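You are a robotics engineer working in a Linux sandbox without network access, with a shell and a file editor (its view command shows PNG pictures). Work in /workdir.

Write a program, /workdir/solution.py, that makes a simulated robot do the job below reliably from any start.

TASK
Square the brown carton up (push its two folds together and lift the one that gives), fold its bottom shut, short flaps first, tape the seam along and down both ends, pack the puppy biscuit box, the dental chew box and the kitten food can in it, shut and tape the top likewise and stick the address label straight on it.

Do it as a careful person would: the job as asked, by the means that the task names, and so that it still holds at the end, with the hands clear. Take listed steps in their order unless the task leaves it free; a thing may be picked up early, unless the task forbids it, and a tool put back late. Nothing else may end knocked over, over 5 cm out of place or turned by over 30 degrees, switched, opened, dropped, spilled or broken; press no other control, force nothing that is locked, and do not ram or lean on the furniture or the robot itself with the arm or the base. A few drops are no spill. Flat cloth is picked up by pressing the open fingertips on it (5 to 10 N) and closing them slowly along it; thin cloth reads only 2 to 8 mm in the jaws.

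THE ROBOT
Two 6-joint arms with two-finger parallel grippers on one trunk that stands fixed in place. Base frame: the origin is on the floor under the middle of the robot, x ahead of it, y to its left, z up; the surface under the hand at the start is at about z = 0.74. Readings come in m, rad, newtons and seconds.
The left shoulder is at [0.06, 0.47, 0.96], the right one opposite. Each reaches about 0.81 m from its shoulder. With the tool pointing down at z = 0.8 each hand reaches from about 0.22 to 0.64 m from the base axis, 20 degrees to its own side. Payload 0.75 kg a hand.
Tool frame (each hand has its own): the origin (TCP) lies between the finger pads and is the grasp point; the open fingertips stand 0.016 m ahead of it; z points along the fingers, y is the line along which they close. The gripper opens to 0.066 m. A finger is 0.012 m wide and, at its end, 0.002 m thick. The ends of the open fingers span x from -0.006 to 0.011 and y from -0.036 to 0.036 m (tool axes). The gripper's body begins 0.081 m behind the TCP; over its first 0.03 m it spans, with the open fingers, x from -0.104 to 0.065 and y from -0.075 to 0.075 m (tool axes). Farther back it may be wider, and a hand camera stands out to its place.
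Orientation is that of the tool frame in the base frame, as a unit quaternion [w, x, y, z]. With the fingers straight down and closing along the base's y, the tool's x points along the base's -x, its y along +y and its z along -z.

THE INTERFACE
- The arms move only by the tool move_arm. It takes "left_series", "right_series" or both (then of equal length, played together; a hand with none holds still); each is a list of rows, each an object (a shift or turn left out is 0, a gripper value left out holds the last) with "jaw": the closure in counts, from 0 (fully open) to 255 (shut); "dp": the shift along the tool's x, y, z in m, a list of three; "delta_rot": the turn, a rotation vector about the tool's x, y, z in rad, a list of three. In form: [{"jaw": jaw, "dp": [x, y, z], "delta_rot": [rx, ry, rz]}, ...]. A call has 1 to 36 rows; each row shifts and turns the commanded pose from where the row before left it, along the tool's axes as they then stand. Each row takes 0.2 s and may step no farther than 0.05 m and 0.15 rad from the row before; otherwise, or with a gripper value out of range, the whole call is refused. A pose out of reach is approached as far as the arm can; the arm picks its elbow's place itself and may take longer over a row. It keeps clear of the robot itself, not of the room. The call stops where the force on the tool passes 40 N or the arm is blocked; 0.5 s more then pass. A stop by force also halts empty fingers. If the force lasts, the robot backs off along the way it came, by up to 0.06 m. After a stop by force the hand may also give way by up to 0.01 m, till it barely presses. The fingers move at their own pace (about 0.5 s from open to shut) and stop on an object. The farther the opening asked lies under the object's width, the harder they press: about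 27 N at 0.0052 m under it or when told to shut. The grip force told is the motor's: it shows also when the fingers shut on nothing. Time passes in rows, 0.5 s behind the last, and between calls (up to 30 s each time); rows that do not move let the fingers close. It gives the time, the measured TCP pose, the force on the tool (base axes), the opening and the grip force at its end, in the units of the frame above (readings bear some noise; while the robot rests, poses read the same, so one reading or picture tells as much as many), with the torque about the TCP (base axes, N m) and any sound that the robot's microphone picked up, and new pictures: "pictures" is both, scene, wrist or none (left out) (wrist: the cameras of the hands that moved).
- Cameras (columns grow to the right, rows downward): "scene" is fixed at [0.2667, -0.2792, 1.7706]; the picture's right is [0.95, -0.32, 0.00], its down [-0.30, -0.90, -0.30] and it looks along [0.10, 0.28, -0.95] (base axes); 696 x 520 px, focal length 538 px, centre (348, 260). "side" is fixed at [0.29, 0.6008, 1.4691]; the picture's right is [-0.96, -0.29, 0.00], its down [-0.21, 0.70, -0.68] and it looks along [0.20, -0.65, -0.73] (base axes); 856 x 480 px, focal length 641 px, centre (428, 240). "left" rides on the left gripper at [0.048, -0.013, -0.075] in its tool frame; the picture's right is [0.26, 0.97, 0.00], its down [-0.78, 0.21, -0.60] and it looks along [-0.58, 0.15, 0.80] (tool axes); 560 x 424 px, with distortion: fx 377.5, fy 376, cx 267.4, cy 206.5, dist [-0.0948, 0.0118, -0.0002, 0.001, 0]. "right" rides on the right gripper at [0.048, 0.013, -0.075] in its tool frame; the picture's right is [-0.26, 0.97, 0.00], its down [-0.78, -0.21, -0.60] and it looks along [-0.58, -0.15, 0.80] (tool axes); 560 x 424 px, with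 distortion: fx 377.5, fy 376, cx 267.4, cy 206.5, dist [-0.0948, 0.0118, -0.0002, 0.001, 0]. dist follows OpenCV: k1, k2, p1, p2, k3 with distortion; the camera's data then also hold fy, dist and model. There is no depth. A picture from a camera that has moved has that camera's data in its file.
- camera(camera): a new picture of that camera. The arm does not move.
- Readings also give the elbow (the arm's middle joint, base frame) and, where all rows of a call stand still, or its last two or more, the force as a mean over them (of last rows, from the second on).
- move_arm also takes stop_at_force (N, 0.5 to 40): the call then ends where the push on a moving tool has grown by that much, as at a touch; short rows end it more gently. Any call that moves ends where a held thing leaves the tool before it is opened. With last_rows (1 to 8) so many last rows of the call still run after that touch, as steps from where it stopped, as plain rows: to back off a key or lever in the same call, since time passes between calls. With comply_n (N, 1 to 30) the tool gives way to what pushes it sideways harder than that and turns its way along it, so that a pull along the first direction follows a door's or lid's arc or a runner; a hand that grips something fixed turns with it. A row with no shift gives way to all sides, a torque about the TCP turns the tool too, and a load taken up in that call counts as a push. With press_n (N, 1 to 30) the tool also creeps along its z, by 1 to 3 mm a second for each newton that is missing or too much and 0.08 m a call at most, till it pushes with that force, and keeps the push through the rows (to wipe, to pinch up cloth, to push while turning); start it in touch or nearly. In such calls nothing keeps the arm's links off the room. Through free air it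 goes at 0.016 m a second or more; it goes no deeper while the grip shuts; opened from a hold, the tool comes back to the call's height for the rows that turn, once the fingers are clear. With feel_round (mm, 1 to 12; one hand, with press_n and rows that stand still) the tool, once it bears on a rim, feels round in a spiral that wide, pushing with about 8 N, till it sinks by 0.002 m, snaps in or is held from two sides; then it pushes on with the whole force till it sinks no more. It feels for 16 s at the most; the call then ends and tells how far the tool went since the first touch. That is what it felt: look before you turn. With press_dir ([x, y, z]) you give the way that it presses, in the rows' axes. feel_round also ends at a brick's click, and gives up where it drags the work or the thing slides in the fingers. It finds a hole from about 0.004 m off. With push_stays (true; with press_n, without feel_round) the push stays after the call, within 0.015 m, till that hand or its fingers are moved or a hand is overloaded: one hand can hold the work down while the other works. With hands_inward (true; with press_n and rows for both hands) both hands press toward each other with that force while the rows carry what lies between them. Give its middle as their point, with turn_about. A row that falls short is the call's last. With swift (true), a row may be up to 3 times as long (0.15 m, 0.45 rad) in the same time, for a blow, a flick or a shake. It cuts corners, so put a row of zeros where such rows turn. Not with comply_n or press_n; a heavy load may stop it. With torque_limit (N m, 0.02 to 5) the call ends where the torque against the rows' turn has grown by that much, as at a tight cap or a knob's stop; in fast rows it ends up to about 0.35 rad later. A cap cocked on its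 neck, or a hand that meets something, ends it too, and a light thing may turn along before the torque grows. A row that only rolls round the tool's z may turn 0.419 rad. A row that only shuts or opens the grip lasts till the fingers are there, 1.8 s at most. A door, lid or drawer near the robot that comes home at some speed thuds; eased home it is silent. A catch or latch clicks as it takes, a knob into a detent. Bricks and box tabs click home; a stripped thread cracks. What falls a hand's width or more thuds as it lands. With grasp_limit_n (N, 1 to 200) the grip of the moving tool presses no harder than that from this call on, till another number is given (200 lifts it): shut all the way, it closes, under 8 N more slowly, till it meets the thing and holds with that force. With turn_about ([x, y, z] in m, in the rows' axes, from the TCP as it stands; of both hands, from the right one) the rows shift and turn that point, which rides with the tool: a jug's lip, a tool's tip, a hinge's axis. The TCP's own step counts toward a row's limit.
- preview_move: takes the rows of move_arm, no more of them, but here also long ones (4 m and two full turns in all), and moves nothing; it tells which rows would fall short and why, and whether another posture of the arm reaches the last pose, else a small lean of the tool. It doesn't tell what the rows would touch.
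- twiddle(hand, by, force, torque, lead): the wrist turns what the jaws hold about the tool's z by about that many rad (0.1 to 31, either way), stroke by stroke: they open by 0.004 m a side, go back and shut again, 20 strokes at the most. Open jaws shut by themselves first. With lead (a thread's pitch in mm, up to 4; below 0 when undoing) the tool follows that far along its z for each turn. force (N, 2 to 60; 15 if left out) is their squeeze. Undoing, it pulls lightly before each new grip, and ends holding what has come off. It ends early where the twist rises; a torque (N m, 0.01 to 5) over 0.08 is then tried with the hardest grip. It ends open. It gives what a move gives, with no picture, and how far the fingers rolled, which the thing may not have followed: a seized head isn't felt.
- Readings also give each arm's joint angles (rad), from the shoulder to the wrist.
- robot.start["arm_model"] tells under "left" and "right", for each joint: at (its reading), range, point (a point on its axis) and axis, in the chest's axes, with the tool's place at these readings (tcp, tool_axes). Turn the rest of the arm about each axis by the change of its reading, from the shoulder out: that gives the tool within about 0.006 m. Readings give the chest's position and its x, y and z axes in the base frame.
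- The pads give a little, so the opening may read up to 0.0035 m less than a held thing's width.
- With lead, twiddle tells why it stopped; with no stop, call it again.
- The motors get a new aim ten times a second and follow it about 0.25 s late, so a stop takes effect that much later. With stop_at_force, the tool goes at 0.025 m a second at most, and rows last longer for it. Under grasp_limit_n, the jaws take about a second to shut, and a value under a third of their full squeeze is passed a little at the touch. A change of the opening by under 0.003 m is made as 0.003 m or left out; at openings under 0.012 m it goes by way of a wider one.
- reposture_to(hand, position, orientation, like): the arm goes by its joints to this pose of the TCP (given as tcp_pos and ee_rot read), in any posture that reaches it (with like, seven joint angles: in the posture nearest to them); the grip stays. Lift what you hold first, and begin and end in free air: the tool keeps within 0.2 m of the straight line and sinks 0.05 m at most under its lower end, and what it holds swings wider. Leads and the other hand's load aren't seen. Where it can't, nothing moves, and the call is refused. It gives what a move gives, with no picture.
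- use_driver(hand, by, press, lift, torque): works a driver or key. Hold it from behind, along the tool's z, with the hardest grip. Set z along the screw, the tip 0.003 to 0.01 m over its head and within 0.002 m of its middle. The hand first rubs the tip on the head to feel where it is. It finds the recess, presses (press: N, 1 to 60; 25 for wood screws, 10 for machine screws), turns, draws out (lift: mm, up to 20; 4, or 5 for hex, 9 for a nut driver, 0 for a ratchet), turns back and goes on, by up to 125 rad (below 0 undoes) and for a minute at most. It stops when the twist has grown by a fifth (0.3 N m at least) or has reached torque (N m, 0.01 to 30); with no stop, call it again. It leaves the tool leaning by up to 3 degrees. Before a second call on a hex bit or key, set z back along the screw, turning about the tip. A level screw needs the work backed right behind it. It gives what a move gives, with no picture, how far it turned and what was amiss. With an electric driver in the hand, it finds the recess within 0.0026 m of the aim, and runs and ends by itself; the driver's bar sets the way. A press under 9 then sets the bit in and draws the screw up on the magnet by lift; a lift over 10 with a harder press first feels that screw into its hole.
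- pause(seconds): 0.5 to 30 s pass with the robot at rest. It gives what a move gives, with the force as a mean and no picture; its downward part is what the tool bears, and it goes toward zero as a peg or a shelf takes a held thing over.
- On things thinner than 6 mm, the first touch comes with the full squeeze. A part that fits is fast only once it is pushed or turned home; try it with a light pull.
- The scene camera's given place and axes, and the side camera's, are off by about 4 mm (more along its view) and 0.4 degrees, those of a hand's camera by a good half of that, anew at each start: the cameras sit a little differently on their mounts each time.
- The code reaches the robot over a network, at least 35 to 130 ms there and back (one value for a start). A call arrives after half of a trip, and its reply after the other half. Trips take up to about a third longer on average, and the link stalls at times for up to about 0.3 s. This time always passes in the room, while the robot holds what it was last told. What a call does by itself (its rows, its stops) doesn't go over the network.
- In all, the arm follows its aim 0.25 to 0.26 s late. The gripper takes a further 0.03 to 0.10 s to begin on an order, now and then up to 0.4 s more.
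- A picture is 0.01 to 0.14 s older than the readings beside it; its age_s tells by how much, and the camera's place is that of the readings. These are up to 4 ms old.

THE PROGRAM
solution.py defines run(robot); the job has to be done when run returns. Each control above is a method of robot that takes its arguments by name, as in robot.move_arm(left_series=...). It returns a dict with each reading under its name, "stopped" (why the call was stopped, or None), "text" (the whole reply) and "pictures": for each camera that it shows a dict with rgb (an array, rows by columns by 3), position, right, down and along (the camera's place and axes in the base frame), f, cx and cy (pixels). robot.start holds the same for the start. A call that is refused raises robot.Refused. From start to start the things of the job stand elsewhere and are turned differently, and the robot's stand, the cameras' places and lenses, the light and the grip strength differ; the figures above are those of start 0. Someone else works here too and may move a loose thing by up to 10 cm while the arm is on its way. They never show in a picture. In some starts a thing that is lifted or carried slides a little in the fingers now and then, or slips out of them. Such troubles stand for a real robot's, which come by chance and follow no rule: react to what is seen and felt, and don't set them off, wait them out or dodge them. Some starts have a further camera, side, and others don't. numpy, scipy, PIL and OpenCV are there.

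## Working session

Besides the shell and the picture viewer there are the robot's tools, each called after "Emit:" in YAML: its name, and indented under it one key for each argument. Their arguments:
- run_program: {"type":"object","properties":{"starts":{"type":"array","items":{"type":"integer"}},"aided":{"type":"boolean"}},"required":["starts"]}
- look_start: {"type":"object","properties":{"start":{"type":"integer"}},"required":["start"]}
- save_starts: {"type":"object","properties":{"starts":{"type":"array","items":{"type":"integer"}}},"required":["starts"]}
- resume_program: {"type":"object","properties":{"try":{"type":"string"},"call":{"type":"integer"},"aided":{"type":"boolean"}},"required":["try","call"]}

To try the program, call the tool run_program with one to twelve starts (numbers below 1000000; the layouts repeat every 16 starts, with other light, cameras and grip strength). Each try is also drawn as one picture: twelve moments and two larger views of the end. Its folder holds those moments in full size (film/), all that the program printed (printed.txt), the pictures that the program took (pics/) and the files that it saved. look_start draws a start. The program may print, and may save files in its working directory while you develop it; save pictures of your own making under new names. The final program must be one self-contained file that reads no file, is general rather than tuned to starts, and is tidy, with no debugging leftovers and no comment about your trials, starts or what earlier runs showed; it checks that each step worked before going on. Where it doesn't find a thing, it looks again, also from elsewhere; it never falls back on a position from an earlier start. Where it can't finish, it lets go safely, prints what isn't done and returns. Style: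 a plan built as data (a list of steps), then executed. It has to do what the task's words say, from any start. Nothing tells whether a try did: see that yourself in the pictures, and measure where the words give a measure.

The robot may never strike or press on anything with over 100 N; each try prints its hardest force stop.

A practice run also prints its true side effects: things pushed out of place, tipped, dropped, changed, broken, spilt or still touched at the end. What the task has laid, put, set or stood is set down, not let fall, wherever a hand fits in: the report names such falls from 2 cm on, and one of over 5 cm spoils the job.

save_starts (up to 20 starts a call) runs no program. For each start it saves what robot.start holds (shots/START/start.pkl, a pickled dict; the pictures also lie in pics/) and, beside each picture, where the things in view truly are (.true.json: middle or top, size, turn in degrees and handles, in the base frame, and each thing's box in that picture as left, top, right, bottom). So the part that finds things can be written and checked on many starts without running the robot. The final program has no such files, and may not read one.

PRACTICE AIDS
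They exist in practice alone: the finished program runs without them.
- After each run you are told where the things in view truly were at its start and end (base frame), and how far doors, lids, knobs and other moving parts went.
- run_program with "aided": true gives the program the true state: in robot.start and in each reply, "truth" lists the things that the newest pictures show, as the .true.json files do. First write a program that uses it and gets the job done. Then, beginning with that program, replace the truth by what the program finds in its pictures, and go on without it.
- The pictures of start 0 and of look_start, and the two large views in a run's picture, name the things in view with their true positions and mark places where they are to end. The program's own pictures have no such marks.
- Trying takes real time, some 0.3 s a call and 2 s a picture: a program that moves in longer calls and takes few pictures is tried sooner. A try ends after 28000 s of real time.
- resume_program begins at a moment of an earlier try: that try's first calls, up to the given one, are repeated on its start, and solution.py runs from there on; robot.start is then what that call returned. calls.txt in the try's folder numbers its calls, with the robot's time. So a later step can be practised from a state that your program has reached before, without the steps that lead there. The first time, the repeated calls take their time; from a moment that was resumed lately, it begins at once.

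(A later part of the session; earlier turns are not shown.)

```bash
cd /workdir; cat src/g_steps.py
```

```text
# ---------------------------------------------------------------- the steps

SHORT, LONG_ONES = (4, 6), (5, 7)
UPRIGHT = tuple((k, ()) for k in range(3, 8))
GENTLE_GRIP = 12
END_VIEWS = ((0.29, 0.13, 0.17), (0.25, 0.17, 0.2), (0.22, 0.2, 0.17), (0.22, 0.1, 0.26), (0.15, 0.25, 0.25))
LYING = dict(x=(0.44, 0.46, 0.42, 0.40, 0.38), y=(-0.11, -0.09, -0.13, -0.07, -0.15, -0.04, -0.17, -0.01), yaw=(90, 85, 95))
ACROSS = dict(x=(0.40, 0.42, 0.38, 0.44, 0.36), y=(-0.15, -0.13, -0.17, -0.11, -0.19, -0.09), yaw=(-90, -80, -100, -70))
ALONG = dict(x=(0.39, 0.37, 0.41), y=(-0.16, -0.18, -0.14, -0.21), yaw=(-15, -26, -4))
ASLANT = dict(x=(0.385, 0.40, 0.37, 0.415), y=(-0.13, -0.115, -0.145, -0.16, -0.1, -0.18), yaw=(-26, -22, -31, -18))


def bring(job, places, *writers):
    """Slide the carton to one of some places, unless the scripts can be done well enough where it is."""
    carton = job.carton
    if carton.stance == "lying":
        mover, bearable = dragging, 12
    else:
        mover, bearable = (sliding, 20) if max(carton.state[k] for k in LONG_ONES) > rad(25) else (shifting, 1.5)
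    choices = {name: values for writer in writers for name, values in getattr(writer, "func", writer).options.items()}

    def scripts(there, writers, **values):
        return [leg for writer in writers
                for leg in writer(there, **{name: values[name] for name in getattr(writer, "func", writer).options})]

    def write(x, y, yaw, **values):
        there = carton.at(x, y, rad(yaw))
        return scripts(carton, [functools.partial(mover, goal=there.frame)], **values) + scripts(there, writers, **values)

    best = None
    for again in (False, True, True):
        here = math.inf
        if min(places["yaw"]) - 10 < deg(carton.state[2]) < max(places["yaw"]) + 10:
            here = job.weigh(functools.partial(scripts, carton, writers), choices, (carton,))[0]
        if here < bearable:
            return
        if best is None:
            best, values = job.weigh(write, {**places, **choices, **mover.options}, (carton,))
        if here < 1.3 * best + bearable:
            return
        goal = spot(values["x"], values["y"], rad(values["yaw"]))
        beyond = again * min(0.7, 0.008 / (gap(carton.frame, goal)[0] + 0.001))
        job.do(mover, carton, goal=between(carton.frame, goal, 1 + beyond))
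        carton.move_to(goal)
        job.look(carton)


def nudge(job, good, hands, **choices):
    """Slide a box or can aside with the first of some hands that has a way to."""
    for hand in hands:
        if job.weigh(functools.partial(nudging, good, hand), {**nudging.options, **choices}, (good,))[0] < 30:
            write = job.approach(good, (hand,), lambda: job.choose(nudging, good, hand=hand, choices=choices))
            job.perform(write()[1:])
            good.state[:2] += write.keywords["far"] * rz(rad(write.keywords["heading"]))[:2, 0]
            job.look(good, (hand,), far=0.3)
            return


def square_up(job):
    carton, bite = job.carton, job.vary(0.008, 0.0065, 0.0095, 0.005)
    if carton.state[3] > rad(130):
        bring(job, LYING, functools.partial(squaring, bite=bite))
        fold = apply(carton.frame, [(LONG / 2, along, 0) for along in np.linspace(-0.05, 0.05, 11)])
        for good in job.goods:
            if Solid(good.parts).distances(fold).min() < 0.045:
                nudge(job, good, LEFT, heading=(90, 120, 60, 150), far=(0.04, 0.03, 0.06))
    write = job.approach(carton, HANDS, lambda: job.choose(squaring, carton, bite=bite))
    flat, barred = carton.state[3] > rad(174), carton.state[3] > rad(110)
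    carton.expect(loose=[(3, (75, 90, 105, 120, 135, 150, 165, 178))])
    job.perform(write()[1:])
    carton.state[:2] -= barred * write.keywords["slide"] * carton.frame[:2, 0]
    carton.state[3] = rad(125 if flat else 90)
    job.look(carton)


def is_square(job):
    return abs(deg(job.carton.state[3]) - 90) < 7


def tumble(job, writer, stance, turn, **angles):
    """Turn the carton on to another side and see how it has come to stand."""
    carton = job.carton
    write = job.choose(writer, carton)
    try:
        job.perform(write())
    finally:
        carton.doubt()
        carton.stance = stance
        carton.move_to(spot(write.keywords["to_x"], write.keywords["to_y"], rad(write.keywords["to_yaw"] + turn)))
        carton.expect(**angles)
    job.look(carton)


def stand_up(job):
    tumble(job, standing_up, "on flaps", -90, skew=180 - deg(job.carton.state[3]), loose=UPRIGHT)


def turn_over(job):
    bring(job, ALONG, turning_over)
    tumble(job, turning_over, "on bottom", 0, flaps=(0, 0, 0, 0), loose=UPRIGHT[1:])


def stands(stance):
    return lambda job: job.carton.stance == stance


def fold_short_flaps(job):
    carton = job.carton
    job.things = [thing for thing in job.things if thing not in job.goods or not carton.surrounds(thing.frame[:3, 3])]
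    bring(job, ACROSS, folding_short_flaps)
    job.do(folding_short_flaps, carton)
    carton.expect(flaps=(78, 0, 78, 0), skew=90, loose=[(3, ()), (5, ()), (7, ()), *[(k, (0, 30, 55)) for k in SHORT]])
    job.look(carton)


def short_flaps_lie(job):
    return all(job.carton.state[k] > rad(62) for k in SHORT)


def measure_grip(job):
    """How the gun, which slips round and along as it is lifted, sits in the right hand: see gun_grip."""
    tool, own, views = job.robot.right.pose, job.gun.own + GUN_PLATE, []
    held, middle = Thing(job.gun.name, own, 0), apply(tool @ inv(gun_grip(*GUN_HANGS)), [0.15, 0, 0.029])
    held.shape, held.spread = lambda state: placed(tool @ inv(gun_grip(*state)), own), vec(3, 0.006, 0.003, 1, 0.002)
    for bearing in (180, 140):
        eyes = [middle + far * rz(job.carton.state[2] + rad(bearing + aside)) @ slant(X, Z, up)
                for far in (0.3, 0.26, 0.36) for aside in (0, -12, 12, -24) for up in (20, 32, 8)]
        job.travel(dict(left=job.viewpoint("left", eyes, middle)), dict(left=OPEN))
        views.append(job.eyes.shoot("left"))
    job.views, others = views, [Solid(job.parts())]
    guesses = itertools.product((38, 44, 50, 56), np.arange(0.01, 0.08, 0.012), (0.016, 0.028), [0], [0])
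    state, _, quality = max((refine(held, vec(*guess), views, others) for guess in guesses), key=lambda found: found[1])
    if quality < 0.4:
        raise Failure("the tape gun does not hang in the hand as it should")
    return state


def sealing(job):
    """The scripts that the carton's place has to allow for, however far the gun slips in the hand."""
    return holding_shut, functools.partial(taping, gun=job.gun, grip=gun_grip(*GUN_SAGS))


def fold_long_flaps(job):
    carton = job.carton
    bring(job, ASLANT, folding_long_flaps, *sealing(job))
    job.do(folding_long_flaps, carton)
    carton.expect(flaps=(87, 50, 87, 50), skew=90, loose=[(k, (10, 30)) for k in LONG_ONES])
    job.look(carton)


def long_flaps_lean(job):
    return all(job.carton.state[k] > rad(42) for k in LONG_ONES)


def put_the_gun_back(job):
    gun = job.gun
    job.do(laying_the_gun_down, gun, place=job.gun_place, along=min(job.robot.right.load.grip[0, 3], 0.056))
    gun.move_to(job.gun_place)
    if not job.find(gun, RIGHT):
        job.look(gun, RIGHT)


def tape(job):
    carton, gun, left_at = job.carton, job.gun, job.gun.frame
    bring(job, ASLANT, *sealing(job))
    write = job.approach(gun, RIGHT, lambda: job.choose(taking_the_gun, gun))
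    moved = gun.frame @ inv(left_at) @ job.gun_place
    job.gun_place = between(job.gun_place, moved, 0.5 if gap(job.gun_place, moved)[0] < 0.06 else 1)
    job.perform(write()[1:])
    job.do(showing_the_gun, carton, gun)
    job.robot.right.load = Load(gun, grip := gun_grip(*measure_grip(job)))
    try:
        job.do(holding_shut, carton)
        carton.expect(flaps=(90, 90, 90, 90), skew=90)
        job.confirm(carton, job.eyes.fixed)
        job.do(taping, carton, gun, grip=grip, firmer=job.vary(0, 1.2, 2.4))
    except Failure:
        carton.expect(loose=[(k, (52, 90)) for k in LONG_ONES])
        raise
    put_the_gun_back(job)
    K = carton.frame
    job.travel({hand: job.viewpoint(hand, [apply(K, [-side * x, side * y, carton.top + z]) for x, y, z in END_VIEWS],
                                    apply(K, [-side * LONG / 2, 0, carton.top - 0.02])) for hand, side in SIDE.items()},
               dict.fromkeys(HANDS, OPEN))
    if not job.find(carton, [*HANDS, *job.eyes.fixed]):
        job.look(carton)


def is_taped(job):
    """Whether the pictures show the tape, which is yellower than the card, all along the seam and on both ends."""
    carton, end = job.carton, LONG / 2 + BOARD
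    places = [(x, carton.top, Z) for x in np.linspace(-0.1, 0.1, 5)]
    places += [(side * end, carton.top - down, side * X) for side in (-1, 1) for down in (0.014, 0.026)]
    for x, z, face in places:
        line, found = apply(carton.frame, [(x, y, z) for y in (-0.06, 0.06, -0.005, 0.005)]), []
        for view in job.views:
            px = view.project(line)[None]
            if sample(view.clear, px).all() and unit(view.T[:3, 3] - line[2]) @ carton.frame[:3, :3] @ face > 0.25:
                _, green, blue = np.log(sample(cv2.blur(view.rgb, (5, 5)), px)[0] + 8.0).T
                found.append(min((green - blue)[2:]) - min((green - blue)[:2]))
        if found and max(found) < 0.15:
            return False
    return True


def get_ready(job, good, hand, writer, *things, **how):
    """Hover over a box or can, which is first slid out if the hand has no room to take it. Returns as Job.approach."""
    if job.weigh(functools.partial(writer, good, *things), {**writer.options, **how["choices"]}, (good, *things))[0] > 8:
        nudge(job, good, HANDS if hand == "left" else HANDS[::-1])
    return job.approach(good, (hand,), lambda: job.choose(writer, good, *things, **how))


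def pass_over(job, good, choices):
    carton = job.carton
    if skin(carton.parts, 0.05)[:, 1].max() > -0.11:
        place = job.do(making_room, carton)
        carton.move_to(spot(place["x"], place["y"], 0))
        job.look(carton)
    write = get_ready(job, good, "left", passing_over, choices=choices)
    job.perform(write()[1:])
    good.move_to(spot(write.keywords["x"], write.keywords["y"], rad(write.keywords["yaw"])))


def put_in(job, good, choices):
    """Take a box or can with the right hand and set it in the carton, which is looked at again from above it."""
    carton = job.carton
    job.look(carton, LEFT, far=0.6, steep=40)
    write = get_ready(job, good, "right", packing, carton, room=0.02, choices=choices)
    over = next(k for k, leg in enumerate(write()) if k and "travel" in leg)
    job.perform(write()[1:over + 1])
    job.confirm(carton, [*LEFT, *job.eyes.fixed])
    job.perform(write()[over:])
    good.lift = 2 * BOARD
    good.move_to(carton.frame @ pose([*write.keywords["slot"], 0]))


def pack(job, k):
    good, carton = job.goods[k], job.carton
    job.look(good, LEFT, far=0.3)
    if is_packed(job, k):
        return
    turns = dict(turn=TURNS[:2] if good.period else TURNS)
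    astray = any(is_packed(job, n) and np.linalg.norm(apply(carton.frame, [*other.slot, 0])[:2] - other.state[:2]) > 0.025
                 for n, other in enumerate(job.goods))
    try:
        if solve("right", good.frame @ good_grip(good, 0, 0) @ pose(-0.06 * Z))[0][2] < 0.7:
            pass_over(job, good, turns)
        put_in(job, good, turns if astray else dict(turns, slot=(good.slot,)))
    except Failure:
        good.fall(good.frame, good.lift)
        raise
    job.look(good, RIGHT, far=0.33, steep=80)
    job.look(carton)


def is_packed(job, k):
    return job.carton.surrounds(job.goods[k].frame[:3, 3])


def take_label(job):
    carton, label = job.carton, job.label
    job.robot.left.load = Load()
    bring(job, ASLANT, smoothing)
    job.look(label, LEFT, far=0.25, steep=65)
    write = job.approach(label, LEFT, lambda: job.choose(labelling, label, carton, deeper=job.vary(0, 0.007, 0.012, -0.005)))
    job.laying = lambda: write()[-3:]
    job.perform(write()[1:-2])


def label_is_off(job):
    """Whether the hand has gone off with the label, and the feeder shows none."""
    points = skin(job.label.parts[:1], 0.01)[None]
    views = [job.eyes.shoot(camera) for camera in job.eyes.fixed]
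    return bool(job.robot.left.load.thing) and showing(views, "white", points)[0] < 0.2


def stick_label(job):
    carton = job.carton
    job.stuck = None
    if job.robot.left.opening == SHUT:
        job.look(carton, RIGHT, far=0.45)
        job.perform(job.laying())
    job.do(smoothing, carton)
    job.look(carton)
    stuck = Thing(job.label.name, job.label.own[:1], math.pi)
    stuck.state, stuck.lift = vec(0, 0, 0), carton.top - FEEDER_HEIGHT
    stuck.move_to(carton.frame @ pose(LABEL_LANE * Y))
    job.look(stuck, far=0.3, steep=70)
    job.stuck = inv(carton.frame) @ stuck.frame


def label_is_straight(job):
    return job.stuck is not None and abs(job.stuck[1, 0]) < 0.1 and abs(job.stuck[1, 3]) < WIDE / 2 - 0.025


Step = namedtuple("Step", "what act done tries grip", defaults=[FULL_GRIP])
SHUTTING = [Step("fold the short flaps of the {}", fold_short_flaps, short_flaps_lie, 3),
            Step("fold the long flaps of the {}", fold_long_flaps, long_flaps_lean, 3),
            Step("tape the {}", tape, is_taped, 3)]
PLAN = [Step("find the things", Job.survey, lambda job: all(thing.parts for thing in job.things), 1),
        Step("square the carton up", square_up, is_square, 8),
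        Step("stand the carton up", stand_up, stands("on flaps"), 2),
        *[step._replace(what=step.what.format("bottom")) for step in SHUTTING],
        Step("turn the carton over", turn_over, stands("on bottom"), 2),
        *[Step(f"pack the {name}", functools.partial(pack, k=k), functools.partial(is_packed, k=k), 8, GENTLE_GRIP)
          for k, name in enumerate(("puppy biscuit box", "dental chew box", "kitten food can"))],
        *[step._replace(what=step.what.format("top")) for step in SHUTTING],
        Step("take the address label", take_label, label_is_off, 4),
        Step("stick the label on", stick_label, label_is_straight, 3)]


def recover(job):
    """Get clear, put back what the hands carry and see where the carton is."""
    job.back_off()
    job.find(job.carton, job.eyes.fixed)
    for hand, arm in job.robot.arm.items():
        thing = arm.load.thing
        if thing is job.gun:
            put_the_gun_back(job)
        elif thing in job.goods:
            job.perform(standing_on_table(thing, hand, arm.load.grip, thing.frame))
    job.look(job.carton)


def let_go(job):
    """Lower what a hand still carries on to whatever is under it, open the hand and lift it."""
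    for hand, arm in job.robot.arm.items():
        if arm.load.thing:
            arm.stay()
            while arm.miss[2] < 0.012 and solve(hand, shifted(arm.goal, -0.01 * Z))[1] > 0:
                if not job.robot.move({hand: -0.01 * Z, "speed": 0.005}, may_stop=True):
                    break
            arm.load = Load()
            job.robot.move(dict(jaws={hand: OPEN}, dwell=4), may_stop=True)
    job.back_off()


def attempt(action, job, what):
    """Run an action. Returns whether it went without trouble."""
    try:
        action(job)
        return True
    except Failure as failure:
        print(f"Trouble, trying to {what}: {failure}.")
        return False


def carry_out(job, step):
    """Do a step until it shows as done. Returns whether it does."""
    job.robot.grip_limit = step.grip
    for retries in range(step.tries):
        job.retries = retries
        if not (attempt(step.act, job, step.what) or any(attempt(recover, job, "recover") for _ in range(3))):
            break
        if step.done(job):
            return True
    return False


def run(robot):
    job = Job(robot)
    for k, step in enumerate(PLAN):
        if not carry_out(job, step):
            attempt(let_go, job, "let go")
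            print("Not done: " + "; ".join(rest.what for rest in PLAN[k:]) + ".")
            return
    print("The carton is packed, taped and labelled.")
```

```bash
cd /workdir; cat src/f_scripts.py | sed -n 1,300p
```

```text
# ---------------------------------------------------------------- the scripts

LEFT, RIGHT, NO_PUSH = ("left",), ("right",), np.zeros(3)
GUN_HANGS, GUN_SAGS, HANDLE_WIDTH = (45, 0.056, 0.017), (50, 0.046, 0.013), 0.022
LABEL_BITE, LABEL_LANE = 0.012, 0.042


def holds(hand, width, name):
    """A check that the jaws have something of that width between them."""
    def check(robot):
        if not width - 0.007 < robot.arm[hand].width < width + 0.004:
            raise Failure(f"the {hand} hand has no proper hold of the {name}")
    return check


def arrived(hands, within, what):
    """A check that hands got to their goals."""
    def check(robot):
        if any(np.linalg.norm(robot.arm[hand].miss) > within for hand in hands):
            raise Failure(f"something is in the way of {what}")
    return check


@options(along=(0, 0.02, -0.02, 0.035, -0.035), left_tilt=(0, 15, 30, 42, -15), right_tilt=(0, 15, -15, 25), left_roll=(1, -1),
         right_roll=(1, -1), slide=(0, 0.03, 0.05, 0.07, 0.09, 0.12, 0.14))
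def squaring(carton, bite, along, left_tilt, right_tilt, left_roll, right_roll, slide):
    """Push the lying carton's folds together and lift the right one, while the left fingertips bar the other.

    A flat carton is taken by its fold's edge, at the height bite, and left half open. An open one is taken between
    the fingers and bent far past square, as it springs back; if it is nearly square, it needs no bar.
    """
    F, now = carton.frame, 180 - math.degrees(carton.state[3])
    ahead, lean, flat, barred = F[:3, 0], 22, now < 6, now < 70
    now, fork = (2, 0.024) if flat else (now, 0.04)

    def slid(angle):
        return -barred * np.interp(angle, (max(now, 30), max(now + 8, 72)), (0, slide))

    def left(angle, out=0.0, up=0.0):
        z = rx(-rad(left_tilt)) @ slant(-Z, -X, np.interp(angle, (45, 90), (25, 44)))
        return F @ tip([LONG / 2 + 0.001 + slid(angle) + out, along, 0.002 + up],
                       aim(z, x=left_roll * np.cross(Z, z)))

    def right(angle, out=0.0, up=0.0):
        point = vec(slid(angle) - LONG / 2 - out, along, 2 * BOARD + up) + WIDE * slant(-X, Z, angle)
        if flat:
            point[2] -= 0.014 - bite
        else:
            point += fork * math.sin(rad(lean)) * vec(math.tan(rad(min(90 - angle, lean))), 0, -1) - BOARD * X
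        R = rx(-rad(right_tilt)) @ aim(slant(-Z, X, lean), y=right_roll * X)
        return F @ tip(point + right_roll * fork / 2 * R[:, 1], R)

    def both(angle, out=0.0, up=0.0, **more):
        return dict(dict(left=left(angle, out, up)) if barred else {}, right=right(angle, out, up), **more)

    def squeezing(angle, force=None, **more):
        across = (force or np.interp(angle, (2, 8, 20, 40, 70), (20, 22, 12, 5, 3))) * ahead
        down = np.interp(angle, (30, 45, 80, 92), (0, 1.5, 2, 5))
        return both(angle, push=dict(left=-barred * across, right=across - down * Z),
                    speed=0.005 if angle < 35 else 0.008, **more)

    def caught(robot):
        nearer.append((robot.right.miss - robot.left.miss) @ ahead)
        if nearer[-1] > 0.018:
            raise Failure("a fingertip slipped off the carton's fold")

    def opened(robot):
        if (robot.right.miss - robot.left.miss) @ ahead < nearer[-1] - 0.008:
            raise Failure("the carton tilts and does not open")

    loose, nearer = dict.fromkeys(HANDS, NO_PUSH), []
    holding = dict(check=caught, otherwise=[dict(left=0.008 * Z, right=0.008 * Z, push=loose), dict(dwell=2)])
    script = [both(now, 0.013, 0.08, travel=True, jaws=dict(left=OPEN, right=OPEN)),
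              both(now, 0.013, 0.06, jaws=dict(left=SHUT, right=fork), dwell=2),
              both(now, 0.013, 0.02, speed=0.012, feel=HANDS)]
    if barred:
        touching = dict(left=left(now, 0.013, -0.001), push=dict(left=-3 * Z), speed=0.005)
        if flat:
            corner = 0.001 + 0.01 * math.sin(rad(abs(right_tilt)))
            touching.update(right=right(now, 0.03, corner - bite), push=dict.fromkeys(HANDS, -3 * Z))
        script += [dict(touching, feel=HANDS), dict(dwell=1, feel=HANDS),
                   both(now, 0.012, push=loose, speed=0.004)]
    script += [both(now, 0.001, speed=0.004), squeezing(now, 8 if flat else None, dwell=1, **holding)]
    if flat:
        letting_down = [both(2, push=dict(left=-5 * ahead, right=5 * ahead), speed=0.008),
                        both(2, 0.012, 0.002, push=loose, speed=0.005)]
        return script + [
            squeezing(2, **holding), squeezing(8, **holding), *map(squeezing, (14, 20)),
            squeezing(30, check=opened, otherwise=letting_down), holding,
            *map(squeezing, (40, 50, 60, 72)), squeezing(85, dwell=35),
            dict(jaws=dict(right=fork + 0.006), dwell=2, may_stop=True),
            dict(right=[shifted(right(angle), (slid(85) - slid(angle)) * ahead) for angle in (72, 60, 48)],
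                 push=loose, speed=0.005),
            dict(left=0.01 * ahead + 0.06 * Z, right=0.05 * Z - 0.03 * ahead, speed=0.012,
                 sweep=skin(carton.shape(np.where(np.arange(8) == 3, rad(156), carton.state)), 0.05) + slid(85) * ahead)]
    return script + [
        *[squeezing(angle) for angle in (14, 20, 30, 40, 50, 60, 72, 82, 92) if angle > now],
        dict(right=right(97), push=dict(left=NO_PUSH, right=1.5 * ahead - 7 * Z), speed=0.008),
        dict(left=[left(92) @ pose(-0.04 * Z), left(92, up=0.1) @ pose(-0.14 * Z)]) if barred else {},
        dict(right=[right(angle) for angle in (105, 115, 124, 131)], push=dict(right=ahead - 6 * Z), speed=0.008,
             dwell=45),
        dict(right=[right(angle) for angle in (122, 110, 98, 88)], push=dict(right=NO_PUSH), speed=0.006),
        dict(right=right(84, 0.01, 0.06), speed=0.015)]


@options(left_along=(0, 0.04, -0.04, 0.08), right_along=(0, 0.04, -0.04), left_lean=(20, 30, 40), left_swivel=(0, 25, 50),
         left_drag_roll=(1, -1), right_drag_roll=(1, -1), apart=(0.2, 0.15))
def dragging(carton, goal, left_along, right_along, left_lean, left_swivel, left_drag_roll, right_drag_roll, apart):
    """Press the lying carton flat with both hands and slide it to a goal frame."""
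    z = rz(rad(left_swivel)) @ slant(-Z, -X, left_lean)
    grips = dict(left=tip([0.09, left_along, 0.011], aim(z, x=left_drag_roll * np.cross(Z, z))),
                 right=tip([0.09 - apart, right_along, 0.014], aim(slant(-Z, X, 10), x=right_drag_roll * Y)))
    own, height = apply(inv(carton.frame), skin(carton.parts, 0.05)), WIDE * math.sin(carton.state[3])

    ways = {hand: unit(((goal - carton.frame) @ grips[hand])[:3, 3] + 0.004 * Z) for hand in HANDS}

    def both(done, up=0.0, force=0.0, pull=0.0, **more):
        T = shifted(between(carton.frame, goal, done), up * Z)
        return dict({hand: T @ grips[hand] for hand in HANDS}, speed=0.008,
                    push={hand: pull * ways[hand] - force * Z for hand in HANDS}, **more)

    return [both(0, height + 0.05, travel=True, jaws=dict.fromkeys(HANDS, SHUT)), both(0, height + 0.012, feel=HANDS),
            both(0, force=6, dwell=1, feel=HANDS),
            *[both(done, 0, 6, 3, turn=0.04, sweep=apply(between(carton.frame, goal, done), own)) for done in (0.5, 1)],
            both(1, 0, 6, dwell=1), both(1, 0.012), both(1, height + 0.05)]


def tumbling(carton, start, half, angle, end, squeeze, roll, left_roll, left_tilts, right_tilts):
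    """Squeeze the carton between the hands and turn it about the line between them, no higher than it needs.

    The open right hand drives, the shut left one is a pivot. Fingertips slip if they are tilted much, so a hand takes
    its second tilt only close over the table. start is the frame midway between the hands and end that of the
    carton's middle when it is set down, both with y to the left.
    """
    middle = apply(inv(start), carton.body(carton.state)[:3, 3])
    end = end @ pose(-ry(angle) @ middle - 0.002 * Z)
    own, shares = apply(inv(start), skin(carton.parts, 0.05)), np.linspace(0, 1, round(abs(angle) / 0.26) + 1)
    depths = [-(own @ ry(angle * done)[2]).min() for done in shares]

    def midway(done, z=None):
        M = between(start, end, done)
        return M if z is None else shifted(M, (z - M[2, 3]) * Z)

    def hands(done, z=None, out=0.0):
        M, turned = midway(done, z), rad(roll) + angle * done
        left, right = (np.interp(TABLE - M[2, 3], (-0.1, -0.065), tilts) for tilts in (left_tilts, right_tilts))
        pivot = aim(slant(-Y, -Z, left), x=-Z) @ rz(rad(left_roll))
        return dict(left=M @ tip((half + out) * Y + 0.005 * pivot[:, 0], pivot),
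                    right=M @ tip(-(half + out) * Y, ry(turned) @ aim(Y, x=-Z) @ ry(rad(right) * math.cos(turned))))

    def carrying(done, z=None):
        across = midway(done)[:3, 1]

        def held(robot):
            if (robot.right.miss - robot.left.miss) @ across > 0.016:
                raise Failure("the carton is not between the hands")

        return dict(hands(done, z), push=dict(left=-squeeze * across, right=squeeze * across), speed=0.012, turn=0.12,
                    sweep=apply(midway(done, z) @ pose(R=ry(angle * done)), own), check=held)

    return [dict(hands(0, start[2, 3] + 0.08, 0.04), travel=True, jaws=dict(left=SHUT, right=0.06)),
            dict(hands(0, out=0.015), feel=HANDS),
            dict(hands(0), speed=0.005),
            dict(push=carrying(0)["push"], dwell=1, feel=HANDS),
            *[carrying(done, TABLE + 0.022 + max(depths[k:])) for k, done in enumerate(shares)],
            dict(carrying(1), speed=0.008, dwell=1),
            dict(hands(1, out=0.02), push=dict(left=NO_PUSH, right=NO_PUSH), speed=0.008, may_stop=True),
            dict(hands(1, end[2, 3] + 0.1, 0.04))]


@options(to_x=(0.40, 0.42, 0.38, 0.44, 0.36), to_y=(-0.16, -0.14, -0.18, -0.12, -0.2, -0.1, -0.23), to_yaw=(0, -10, 10),
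         roll=(90, -90, 60, -60), above=(0.015, 0.025, 0.035, 0.045), left_tilt=(10, 14), right_tilt=(0, 8, 14),
         left_roll=(0, 40, -40))
def standing_up(carton, to_x, to_y, to_yaw, roll, above, left_tilt, right_tilt, left_roll):
    """Stand the lying tube on its top flaps. The right fingers, one over the other, keep it from folding."""
    start = pose(carton.body(carton.state)[:3, 3] + above * Z, rz(carton.state[2] - math.pi / 2))
    end = shifted(spot(to_x, to_y, rad(to_yaw)), (FLAP + LONG_HINGE) * Z)
    return tumbling(carton, start, LONG / 2 + BOARD, math.pi / 2, end, 7, roll, left_roll, [left_tilt] * 2,
                    [right_tilt] * 2)


@options(to_x=(0.40, 0.42, 0.38, 0.44, 0.36), to_y=(-0.25, -0.22, -0.19, -0.16, -0.13), to_yaw=(0, -10, 10, -20, 20),
         way=((1, 14), (-1, -14), (1, -166), (-1, 166)), left_roll=(0, 40, -40),
         left_tilts=tuple(itertools.product((10, 14), (14, 22, 30))), right_tilts=tuple(itertools.product((8, 14), (14, 22))))
def turning_over(carton, to_x, to_y, to_yaw, way, left_roll, left_tilts, right_tilts):
    """Turn the carton end over end on to its taped bottom."""
    start = shifted(carton.frame, (carton.middle - 0.016) * Z)
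    end = shifted(spot(to_x, to_y, rad(to_yaw)), (LONG_HINGE + BOARD / 2) * Z)
    return tumbling(carton, start, WIDE / 2 + BOARD, way[0] * math.pi, end, 10, way[1], left_roll, left_tilts, right_tilts)


@options(slide_roll=(1, -1), slide_lean=(10, 25, 40, -10), slide_at=(0, -0.03, 0.03))
def sliding(carton, goal, slide_roll, slide_lean, slide_at):
    """Press the long flaps shut with the open right hand and slide the carton to a goal frame."""
    own, way = apply(inv(carton.frame), skin(carton.parts, 0.05)), unit((goal - carton.frame)[:3, 3] + 0.004 * Z)

    def right(done, z, force=0.0, pull=0.0, **more):
        grip = tip([slide_at, 0, carton.top + 0.002 + z], aim(slant(-Z, X, slide_lean), y=slide_roll * Y))
        return dict(right=between(carton.frame, goal, done) @ grip, push=dict(right=pull * way - force * Z), speed=0.008,
                    **more)

    return [right(0, 0.1, travel=True, jaws=dict(right=OPEN)), right(0, 0.07, feel=RIGHT), right(0, 0.045),
            right(0, 0.03, 4), right(0, 0, 9, dwell=1, feel=RIGHT),
            *[right(done, 0, 9, 3, turn=0.04, sweep=apply(between(carton.frame, goal, done), own)) for done in (0.5, 1)],
            right(1, 0, 9, dwell=1), right(1, 0.03), right(1, 0.1)]


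@options(flap=(3, 1), roll=(1, -1), along=(0, -0.04, 0.04), lean=(0, -20, 20), bow=(0, -0.03, -0.06, 0.03))
def shifting(carton, goal, flap, roll, along, lean, bow):
    """Pinch an upright long flap and slide the carton to a goal frame."""
    K, side = carton.frame, 2 - flap
    point = vec(along, side * (WIDE + BOARD) / 2, carton.middle + LONG_HINGE)
    grip = pose(point + (FLAP - 0.022) * slant(Z, -side * Y, deg(carton.state[4 + flap])),
                aim(slant(-Z, X, lean), y=roll * Y))
    own = apply(inv(K), skin(carton.parts, 0.05))
    frames = [shifted(between(K, goal, done), bow * math.sin(math.pi * done) * Y) for done in np.linspace(0, 1, 7)[1:]]
    return [dict(right=shifted(K @ grip, 0.06 * Z), travel=True, jaws=dict(right=0.045)),
            dict(right=K @ grip, speed=0.012, check=arrived(RIGHT, 0.012, "pinching the flap")),
            dict(jaws=dict(right=SHUT), dwell=5),
            *[dict(right=T @ grip, sweep=apply(T, own), speed=0.012, turn=0.07) for T in frames],
            dict(dwell=1),
            dict(jaws=dict(right=0.045), dwell=3, may_stop=True),
            dict(right=shifted(goal @ grip, 0.06 * Z))]


@options(x=(0.40, 0.42, 0.38, 0.44), y=(-0.235, -0.22, -0.25, -0.205), **shifting.options)
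def making_room(carton, x, y, **how):
    """Slide the carton to the right, away from where the hands pass things over."""
    return shifting(carton, spot(x, y, 0), **how)


@options(left_short_roll=(1, -1), right_short_roll=(1, -1), short_lean=(0, 8, -8))
def folding_short_flaps(carton, left_short_roll, right_short_roll, short_lean):
    """Bend both short flaps in at once, far enough for them to stay nearly flat."""
    K, rolls = carton.frame, dict(left=left_short_roll, right=right_short_roll)
    peak = 136 if carton.stance == "on flaps" else 126

    def both(angle, force=0.0, out=0.0):
        leg = dict(push={}, speed=0.007)
        for hand, flap in (("left", 2), ("right", 0)):
            inward, at = SIDE[hand] * X, max(angle, deg(carton.state[4 + flap]))
            hinge, face = (carton.middle + SHORT_HINGE) * Z - inward * (LONG + BOARD) / 2, slant(-inward, Z, at)
            lean = np.interp(at, (0, 90, 125, 136), (50, 36, 29, 23)) + short_lean
            leg[hand] = K @ tip(hinge + 0.066 * slant(Z, inward, at) + (BOARD + out) * face,
                                aim(slant(-Z, inward, lean), x=rolls[hand] * inward))
            leg["push"][hand] = -force * K[:3, :3] @ face
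        return leg

    return [dict(both(-20, out=0.04), travel=True, jaws=dict(left=SHUT, right=SHUT)),
            dict(both(-20, out=0.012), speed=0.012, feel=HANDS),
            *[both(angle, np.interp(angle, (0, 8, 30), (0, 2.5, 6))) for angle in (0, 8, 16, 30, 45, 60, 75, 90, 105, 118)],
            dict(both(peak, 6), dwell=25),
            both(110, 2.5), both(90), both(70),
            dict(both(60, out=0.04), speed=0.02)]


@options(left_swivel=(15, 0, 30, -15), right_swivel=(0, 15, -15, 30, -30), press_end=(-1, 1), press_swivel=(0, -10, 10),
         press_way=((1, -4, -0.042), (1, -16, -0.052), (1, -24, -0.058), (-1, 4, -0.005), (-1, 14, -0.003)))
def folding_long_flaps(carton, left_swivel, right_swivel, press_end, press_way, press_swivel):
    """Bend the long flaps down in turn, by their edges, so that the carton does not slide. The short flaps, which
    would jam the first one, are held flat meanwhile."""
    K, swivels = carton.frame, dict(left=left_swivel, right=right_swivel)

    def edge(hand, angle, force=0.0, up=0.0, **more):
        """The flank of the fingers lies on the flap's edge."""
        inward, at = -SIDE[hand] * Y, max(angle, deg(carton.state[6 - SIDE[hand]]))
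        pitch = np.interp(at, (38, 55, 86), (4, 20, 44))
        R = rz(rad(swivels[hand])) @ aim(slant(inward, -Z, pitch), x=-Z)
        point = (carton.middle + LONG_HINGE + up) * Z - inward * (WIDE + BOARD) / 2
        point += FLAP * slant(Z, inward, at) + BOARD / 2 * math.sin(rad(at)) * Z
        return {hand: K @ pose(point - R @ vec(0.012, 0, TIP - 0.016), R), "speed": 0.006,
                "push": {hand: force * K[:3, :3] @ slant(-Z, inward, max(18 - pitch, 0))}, **more}

    def landing(hand):
        return [edge(hand, -20, up=0.012, speed=0.012, feel=(hand,)), edge(hand, -20, 5, feel=(hand,)), edge(hand, 12, 8)]

    def finishing(hand):
        return [*[edge(hand, angle, 5.5) for angle in (46, 55, 65, 76)],
                edge(hand, 86, 5.5, dwell=22, check=arrived((hand,), 0.016, "a long flap")),
                edge(hand, 72, 2), edge(hand, 58), edge(hand, 46),
                {hand: K[:3, :3] @ vec(0, 0.05 * SIDE[hand], 0.06), "speed": 0.015}]

    def press(z, force=0.0, **more):
        """One open fingertip is on one short flap, and the flank of the other finger on the other one's edge."""
        roll, lean, lane = press_way
        R = rz(rad(press_swivel)) @ rx(rad(lean)) @ aim(slant(-Z, press_end * X, 20), x=roll * Y)
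        upper = vec(press_end * 0.048, lane, carton.middle + SHORT_HINGE + z)
        return dict(right=K @ tip(upper - 0.035 * press_end * np.sign(R[0, 1]) * R[:, 1], R),
                    push=dict(right=-force * Z), shun=[carton.flap(3), carton.flap(1), carton.flap(1, 33)], **more)

    return [dict(edge("left", -20, up=0.04), right=press(0.14)["right"], travel=True, jaws=dict(left=SHUT, right=OPEN)),
            press(0.055, feel=RIGHT), press(0.03, speed=0.008),
            press(-0.005, 5, speed=0.005, dwell=1, check=arrived(RIGHT, 0.012, "pressing the short flaps")),
            *landing("left"), edge("left", 24, 8), edge("left", 36, 7, dwell=1),
            press(0.01, speed=0.008), press(0.14), *finishing("left"),
            edge("right", -20, up=0.04, travel=True, jaws=dict(right=SHUT)), *landing("right"),
            edge("right", 24, 8), edge("right", 36, 7), *finishing("right")]
```

```bash
cd /workdir; cat src/f_scripts.py | sed -n 300,541p
```

```text
@options(hold_roll=(1, -1), hold_pitch=(45, 55, 62, 38), hold_swivel=(0, -15, 15))
def holding_shut(carton, hold_roll, hold_pitch, hold_swivel):
    """Press both long flaps shut with the open left hand, at the near end of the seam."""
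    def left(z, force=0.0, **more):
        R = rz(rad(hold_swivel)) @ aim(slant(X, -Z, hold_pitch), x=hold_roll * Z)
        return dict(dict(left=carton.frame @ tip([-0.09, 0, carton.top + 0.002 + z], R), push=dict(left=-force * Z),
                         speed=0.005), **more)

    return [left(0.1, travel=True, jaws=dict(left=OPEN)), left(0.07, speed=0.012, feel=LEFT),
            left(0.045), left(0.033, 4), left(0.018, 8), left(0, 10),
            left(0, 18, dwell=1, bear=LEFT, check=arrived(LEFT, 0.015, "holding the flaps shut"))]


def gun_grip(lean=40, along=0.056, height=0.02, swivel=0, across=0.0):
    """The tool's pose in the gun's frame."""
    return pose([along, across, height], rz(rad(swivel)) @ aim(slant(-Z, X, lean), x=X))


@options(swivel=(0, 5, -5, 10, -10, 15, -15))
def taking_the_gun(gun, swivel):
    T = gun.frame @ gun_grip(swivel=swivel)
    held = holds("right", HANDLE_WIDTH, gun.name)
    return [dict(right=shifted(T, 0.13 * Z), travel=True, jaws=dict(right=OPEN)),
            dict(right=shifted(T, 0.04 * Z), jaws=dict(right=0.046), speed=0.015, feel=RIGHT),
            dict(right=T, speed=0.01, check=arrived(RIGHT, 0.012, "the gun's handle")),
            dict(jaws=dict(right=SHUT), dwell=5, check=held),
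            dict(right=shifted(T, 0.01 * Z), load=dict(right=Load(gun, gun_grip(), 0.45)), speed=0.005),
            dict(right=shifted(T, 0.04 * Z), load=dict(right=Load(gun, gun_grip())), speed=0.005, dwell=3),
            dict(right=shifted(T, 0.1 * Z), load=dict(right=Load(gun, gun_grip(*GUN_HANGS))), speed=0.012, check=held)]


@options(swivel=(0, 5, -5, 10, -10, 15, -15))
def laying_the_gun_down(gun, place, along, swivel):
    T = place @ gun_grip(along=along, swivel=swivel)
    return [dict(right=shifted(T, 0.11 * Z), travel=True),
            dict(right=shifted(T, 0.05 * Z), speed=0.012),
            dict(right=shifted(T, 0.012 * Z), load=dict(right=Load(gun, gun_grip(), 0.45)), speed=0.005),
            dict(right=T, load=dict(right=Load()), speed=0.005, dwell=1),
            dict(jaws=dict(right=0.046), dwell=3, may_stop=True),
            dict(right=shifted(T, 0.06 * Z)), dict(right=shifted(T, 0.13 * Z), jaws=dict(right=OPEN), dwell=2)]


def gun_at(carton, grip, x, z, lead, normal=90, force=0.0, out=0.0, twist=0, **more):
    """A leg in which the gun's roller touches the point x, z of the carton's top from the direction normal.

    The handle is ahead of the roller by the lead angle.
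    """
    K, face, R = carton.frame, slant(X, Z, normal), rz(rad(twist)) @ ry(-rad(lead)) @ np.column_stack([-Z, X, -Y])
    centre = vec(x, 0, carton.top - 0.001 + z) + (ROLLER_RADIUS + out) * face
    return dict(dict(right=K @ pose(centre - R @ ROLLER, R) @ grip, push=dict(right=-force * K[:3, :3] @ face),
                     speed=0.005, turn=0.05), **more)


@options(x=(0.11, 0.14, 0.08, 0.05, 0.02), z=(0.08, 0.065), lead=(5, 15, -5))
def showing_the_gun(carton, gun, x, z, lead):
    return [gun_at(carton, gun_grip(*GUN_HANGS), x, z, lead, travel=True,
                   check=holds("right", HANDLE_WIDTH, gun.name))]


@options(last_lead=(76, 72, 69, 66, 62, 56), aside_swivel=(-55, -35, -75), aside_roll=(-1, 1), rise=(0.03, 0.06, 0.09),
         change=(-0.015, 0.0, 0.015, 0.03, 0.045, 0.06), hover=((0.02, 0.04), (-0.01, 0.025)),
         retreat=((-0.02, 0, 0.025), (-0.035, 0, 0.012), (-0.02, 0.03, 0.012)))
def taping(carton, gun, grip, last_lead, aside_swivel, aside_roll, rise, change, hover, retreat, firmer=0.0):
    """Roll the gun up the far wall, along the seam and down the near wall, and draw it off till the tape parts.

    It steps over the corners, where it would jump if it pressed. The left hand holds the flaps, and moves aside when
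    the roller has come to the point change.
    """
    K, end, roller = carton.frame, LONG / 2 + BOARD, functools.partial(gun_at, carton, grip)
    held, leads = holds("right", HANDLE_WIDTH, gun.name), np.linspace(min(last_lead + 7, 78), last_lead, 3)
    lowest = -0.052 - 0.004 * firmer

    def aside(up, out=0.0):
        R = aim(rz(rad(aside_swivel)) @ X - Z, x=aside_roll * Z)
        return K @ tip([-0.03 - out, 0.066 + out, carton.top + 0.005 + up], R)

    def far_wall(twist, force):
        return [roller(end, -TAPE_TAIL, -8, 0, out=0.012, twist=twist, speed=0.01, feel=RIGHT),
                roller(end, -TAPE_TAIL, -8, 0, force + firmer, twist=twist, dwell=1, bear=RIGHT),
                *[roller(end, z, -8, 0, force + firmer + 1, twist=twist) for z in (-0.028, -0.01)]]

    def near_wall(z, force):
        return [roller(-end, z, leads[0], 180, out=0.012, feel=RIGHT, dwell=6),
                roller(-end, z, leads[0], 180, force + firmer, listen=True, dwell=1)]

    def unrolls(robot):
        return "rip" in robot.heard

    def sticks(robot):
        if not unrolls(robot):
            raise Failure("the tape does not stick to the carton")

    return [roller(end, hover[0], 0, 0, out=hover[1], travel=True, load=dict(right=Load(gun, grip, touch=ROLLER)),
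                   check=held),
            dict(listen=True), *far_wall(0, 6),
            dict(unless=(unrolls, far_wall(-4, 6.5), far_wall(4, 6.5), far_wall(0, 8)), check=sticks),
            roller(end, -0.008, -8, 0, out=0.008), roller(end, 0, 4, 45, out=0.012),
            roller(end - 0.016, 0, 16, out=0.01, feel=RIGHT),
            roller(end - 0.016, 0, 18, 90, 8, dwell=2),
            *[roller(x, 0, 22, 90, 8, feel=RIGHT, check=held) for x in np.linspace(0.085, change, 4)],
            dict(left=K[:3, :3] @ retreat, push=dict(left=NO_PUSH), speed=0.008),
            dict(left=aside(0.07, 0.04), travel=True, jaws=dict(left=SHUT)),
            dict(left=aside(0.025)),
            dict(left=aside(0), push=dict(left=-8 * Z), speed=0.008),
            dict(bear=LEFT), dict(push=dict(left=-18 * Z)),
            roller(-0.055, 0, 24, 90, 8, feel=RIGHT), roller(-0.095, 0, 30, 90, 8, feel=RIGHT, check=held),
            roller(-end + 0.012, 0, 33, 90, 7), roller(-end - 0.006, 0, 36, 90, 4),
            roller(-end, 0, 48, 160, 1, out=0.012), *near_wall(-0.018, 7.5),
            dict(unless=(lambda robot: unrolls(robot) and robot.right.miss[2] < 0.01,
                         near_wall(-0.024, 9), near_wall(-0.03, 10.5))),
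            roller(-end, -0.035, leads[1], 180, 8 + firmer), roller(-end, lowest, leads[2], 180, 8 + firmer),
            roller(-end, lowest, last_lead, 180, out=0.012),
            roller(-end, rise / 2 - 0.055, 30, 180, out=0.05, turn=0.08),
            roller(-end, rise - 0.055, 20, 180, out=0.11, dwell=2),
            dict(left=0.06 * Z, right=0.06 * Z, push=dict(left=NO_PUSH), speed=0.012)]


def good_grip(good, turn, pitch, along=0.0):
    """The tool's pose in the frame of a box or can that it holds across its width."""
    return pose([along, 0, good.size[2] - 0.007], rz(rad(turn)) @ aim(slant(-Z, X, pitch), y=Y))


def taking(good, hand, grip, away):
    """Take a box or can, draw it away (x, y) from what overhangs it and lift it."""
    start, held = good.frame @ grip, holds(hand, good.size[1], good.name)

    def down(z, within, **more):
        return {hand: shifted(start, z * Z), "speed": 0.01, "check": arrived((hand,), within, f"the {good.name}"), **more}

    return [{hand: shifted(start, 0.085 * Z), "travel": True, "jaws": {hand: OPEN}},
            down(0.055, 0.016, feel=(hand,)), down(0.032, 0.012, feel=(hand,)), down(0.01, 0.009), down(0, 0.012),
            {"jaws": {hand: SHUT}, "dwell": 6, "check": held},
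            {hand: [shifted(start, vec(*away, z)) for z in (0.015, 0.04, 0.065)], "load": {hand: Load(good, grip)},
             "speed": 0.015, "check": held}]


def setting_down(good, hand, way):
    """Lower a box or can through some tool poses, let it go at the last and rise to the height of the first."""
    held, free = holds(hand, good.size[1], good.name), arrived((hand,), 0.014, f"the {good.name}")
    return [{hand: way[0], "travel": True, "feel": (hand,), "check": held},
            *[{hand: way[k], "speed": 0.012, "check": lambda robot: (held(robot), free(robot)),
               "otherwise": [{hand: way[k - 1::-1], "speed": 0.012}]} for k in range(1, len(way))],
            {"jaws": {hand: min(OPEN, good.size[1] + 0.012)}, "load": {hand: Load()}, "dwell": 3, "may_stop": True},
            {hand: (way[0][2, 3] - way[-1][2, 3] + 0.02) * Z, "speed": 0.018}]


def standing_on_table(good, hand, grip, goal):
    return setting_down(good, hand, [shifted(goal @ grip, z * Z) for z in (0.05, 0.0)])


TURNS = (0, 180, 90, -90, 45, -45, 135, -135)
AWAYS = ((0, 0), (-0.025, 0), (0, -0.025), (-0.02, -0.02), (0.025, 0), (0, 0.025))
HAND_ROOM = skin([drum(0, 0, 0.05, (0.05, 0.09)), drum(0, 0, 0.08, (0.11, 0.13))], 0.03)


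@options(heading=tuple(range(180, 540, 30)), far=(0.04, 0.06, 0.08), roll=(0, 90, 180, -90), lean=(0, 15, 30))
def nudging(good, hand, heading, far, roll, lean):
    """Press on a box or can and slide it out to where there is room round it."""
    way = rz(rad(heading))[:, 0]
    R, top = aim(slant(-Z, -way, lean), x=way) @ rz(rad(roll)), good.frame[:3, 3] + good.size[2] * Z

    def at(done, up, force=0.0, **more):
        return {hand: tip(top + done * far * way + up * Z, R), "push": {hand: -force * Z}, "speed": 0.008, **more}

    moved = [apply(shifted(good.frame, done * far * way), skin(good.own, 0.02)) for done in (0.5, 1)]
    room = apply(shifted(good.frame, far * way), HAND_ROOM)
    return [at(0, 0.07, travel=True, jaws={hand: OPEN}), at(0, 0.05, jaws={hand: 0.02}, dwell=2),
            at(0, 0.015, feel=(hand,)), at(0, -0.002, 4, feel=(hand,)), {"dwell": 1, "feel": (hand,)},
            at(0.5, -0.002, 5, sweep=moved[0]), at(1, -0.002, 5, sweep=moved[1]), at(1, 0.012), at(1, 0.07, sweep=room)]


@options(turn=TURNS, pitch=(0, 15, -15, 28, -28), along=(0, 0.02, -0.02), away=AWAYS,
         x=(0.34, 0.36, 0.32, 0.38, 0.3, 0.41), y=(-0.04, -0.06, -0.02, -0.08, 0.0), yaw=tuple(range(0, 360, 30)))
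def passing_over(good, turn, pitch, along, away, x, y, yaw):
    """Set a box or can down with the left hand where the right one can take it."""
    goal, grip = spot(x, y, rad(yaw)), good_grip(good, turn, pitch, along if good.period else 0)
    return [*taking(good, "left", grip, away), *standing_on_table(good, "left", grip, goal),
            dict(sweep=apply(goal, HAND_ROOM))]


@options(turn=TURNS, end=(0, 180), pitch=(0, 10, -10, 20, -20), along=(0, 0.015, -0.015), away=AWAYS,
         slot=tuple(itertools.product((0, 0.036, -0.043, 0.06, -0.06), (0.05, -0.05))))
def packing(good, carton, turn, end, pitch, along, away, slot):
    """Set a box or can down in a slot. The hand only just fits between the long flaps, so it leans over and goes in
    by a zigzag: first the fingers, then the lower end of its body, then the upper end."""
    (x, y), grip = slot, good_grip(good, turn, pitch, along if good.period else 0)
    side, lean = math.copysign(1, y), rad(24)
    T = pose([x, 0, 2 * BOARD + 0.003 + good.size[1] / 2 * math.sin(lean)], rx(side * lean) @ rz(rad(end - turn))) @ grip
    _, tip_y, tip_z = apply(T, TIP * Z)
    way = [carton.frame @ shifted(T, [0, side * out - tip_y, z - tip_z]) for out, z in (
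        (0.025, 0.24), (0.03, 0.195), (0.048, 0.175), (0.048, 0.125), (0.034, 0.105), (0.034, 0.065), (0.04, tip_z))]
    ends = [part for k in (0, 2) for part in carton.parts[3 * k:3 * k + 2]]
    return [*[dict(leg, shun=carton.parts) for leg in taking(good, "right", grip, away)],
            *[dict(leg, shun=ends) for leg in setting_down(good, "right", way)]]


@options(roll=(1, -1), pitch=(30, 25, 36))
def labelling(label, carton, deeper, roll, pitch):
    """Peel the label off its feeder by the end that stands over, and lay it beside the seam, far end first."""
    R, back, K = aim(slant(X, -Z, pitch), y=roll * Z), -label.frame[:3, 0], carton.frame
    grip = tip([LABEL_BITE + deeper - LABEL_LENGTH / 2, 0, FEEDER_HEIGHT], R)
    hanging = Thing(label.name, [block((-0.045, 0.04), (-0.04, 0.04), (0, FEEDER_HEIGHT))], 0, mass=0)

    def left(x, z):
        return K @ tip([x + LABEL_BITE - LABEL_LENGTH / 2, LABEL_LANE, carton.top + z], R)

    return [dict(left=shifted(label.frame @ grip, 0.05 * back + 0.06 * Z), travel=True, jaws=dict(left=OPEN)),
            dict(left=shifted(label.frame @ grip, 0.03 * back), jaws=dict(left=0.03), speed=0.015, feel=LEFT),
            dict(left=label.frame @ grip, speed=0.008),
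            dict(jaws=dict(left=SHUT), dwell=5),
            *[dict(left=away * back + up * Z, speed=0.005) for away, up in ((0.015, 0.03), (0.02, 0.03), (0.06, 0.08))],
            dict(left=left(0.007, 0.12), travel=True, load=dict(left=Load(hanging, grip)), feel=LEFT),
            dict(left=left(0.007, 0.09), load=dict(left=Load()), speed=0.01, feel=LEFT),
            dict(left=[left(0.007, 0.06), left(0.002, 0.04), left(0, 0.025), left(0, 0.014)], speed=0.005)]


@options(right_roll=(1, -1), right_lean=(15, 25, 35, 5), left_roll=(1, -1), left_lean=(35, 45, 25))
def smoothing(carton, right_roll, right_lean, left_roll, left_lean):
    """Pin the laid label, let it go and stroke it down from the middle to each end while the other hand holds."""
    axes = dict(left=aim(slant(-Z, X, left_lean), y=left_roll * Y), right=aim(slant(-Z, -X, right_lean), y=right_roll * Y))
    K = carton.frame

    def at(hand, x, z, force=0.0, **more):
        return {hand: K @ tip([x, LABEL_LANE, carton.top + z], axes[hand]), "push": {hand: -force * Z}, "speed": 0.008,
                **more}

    def strokes(hand):
        middle, end = SIDE[hand] * 0.004, -SIDE[hand] * 0.05
        return [leg for opening in (0.018, 0.052) for leg in (
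            at(hand, middle, 0.015, jaws={hand: opening}, dwell=1), at(hand, middle, 0.001, 4), at(hand, end, 0.001, 4),
            at(hand, end, 0.015))]

    return [at("right", 0.047, 0.07, travel=True, jaws=dict(right=0.03)),
            at("right", 0.047, 0.02, feel=RIGHT), at("right", 0.047, 0.001, 12, feel=RIGHT),
            dict(jaws=dict(left=0.008), dwell=3, may_stop=True),
            dict(left=K[:3, :3] @ vec(-0.035, 0, 0.01), speed=0.004, may_stop=True),
            dict(left=K[:3, :3] @ vec(-0.04, 0, 0.06)),
            at("left", -0.01, 0.06, travel=True), at("left", 0, 0.02, feel=LEFT), *strokes("left"),
            at("left", -0.047, 0.001, 12, feel=LEFT), at("right", 0.047, 0.015), *strokes("right"),
            dict(left=0.07 * Z, right=0.07 * Z, push=dict(left=NO_PUSH), speed=0.012)]
```

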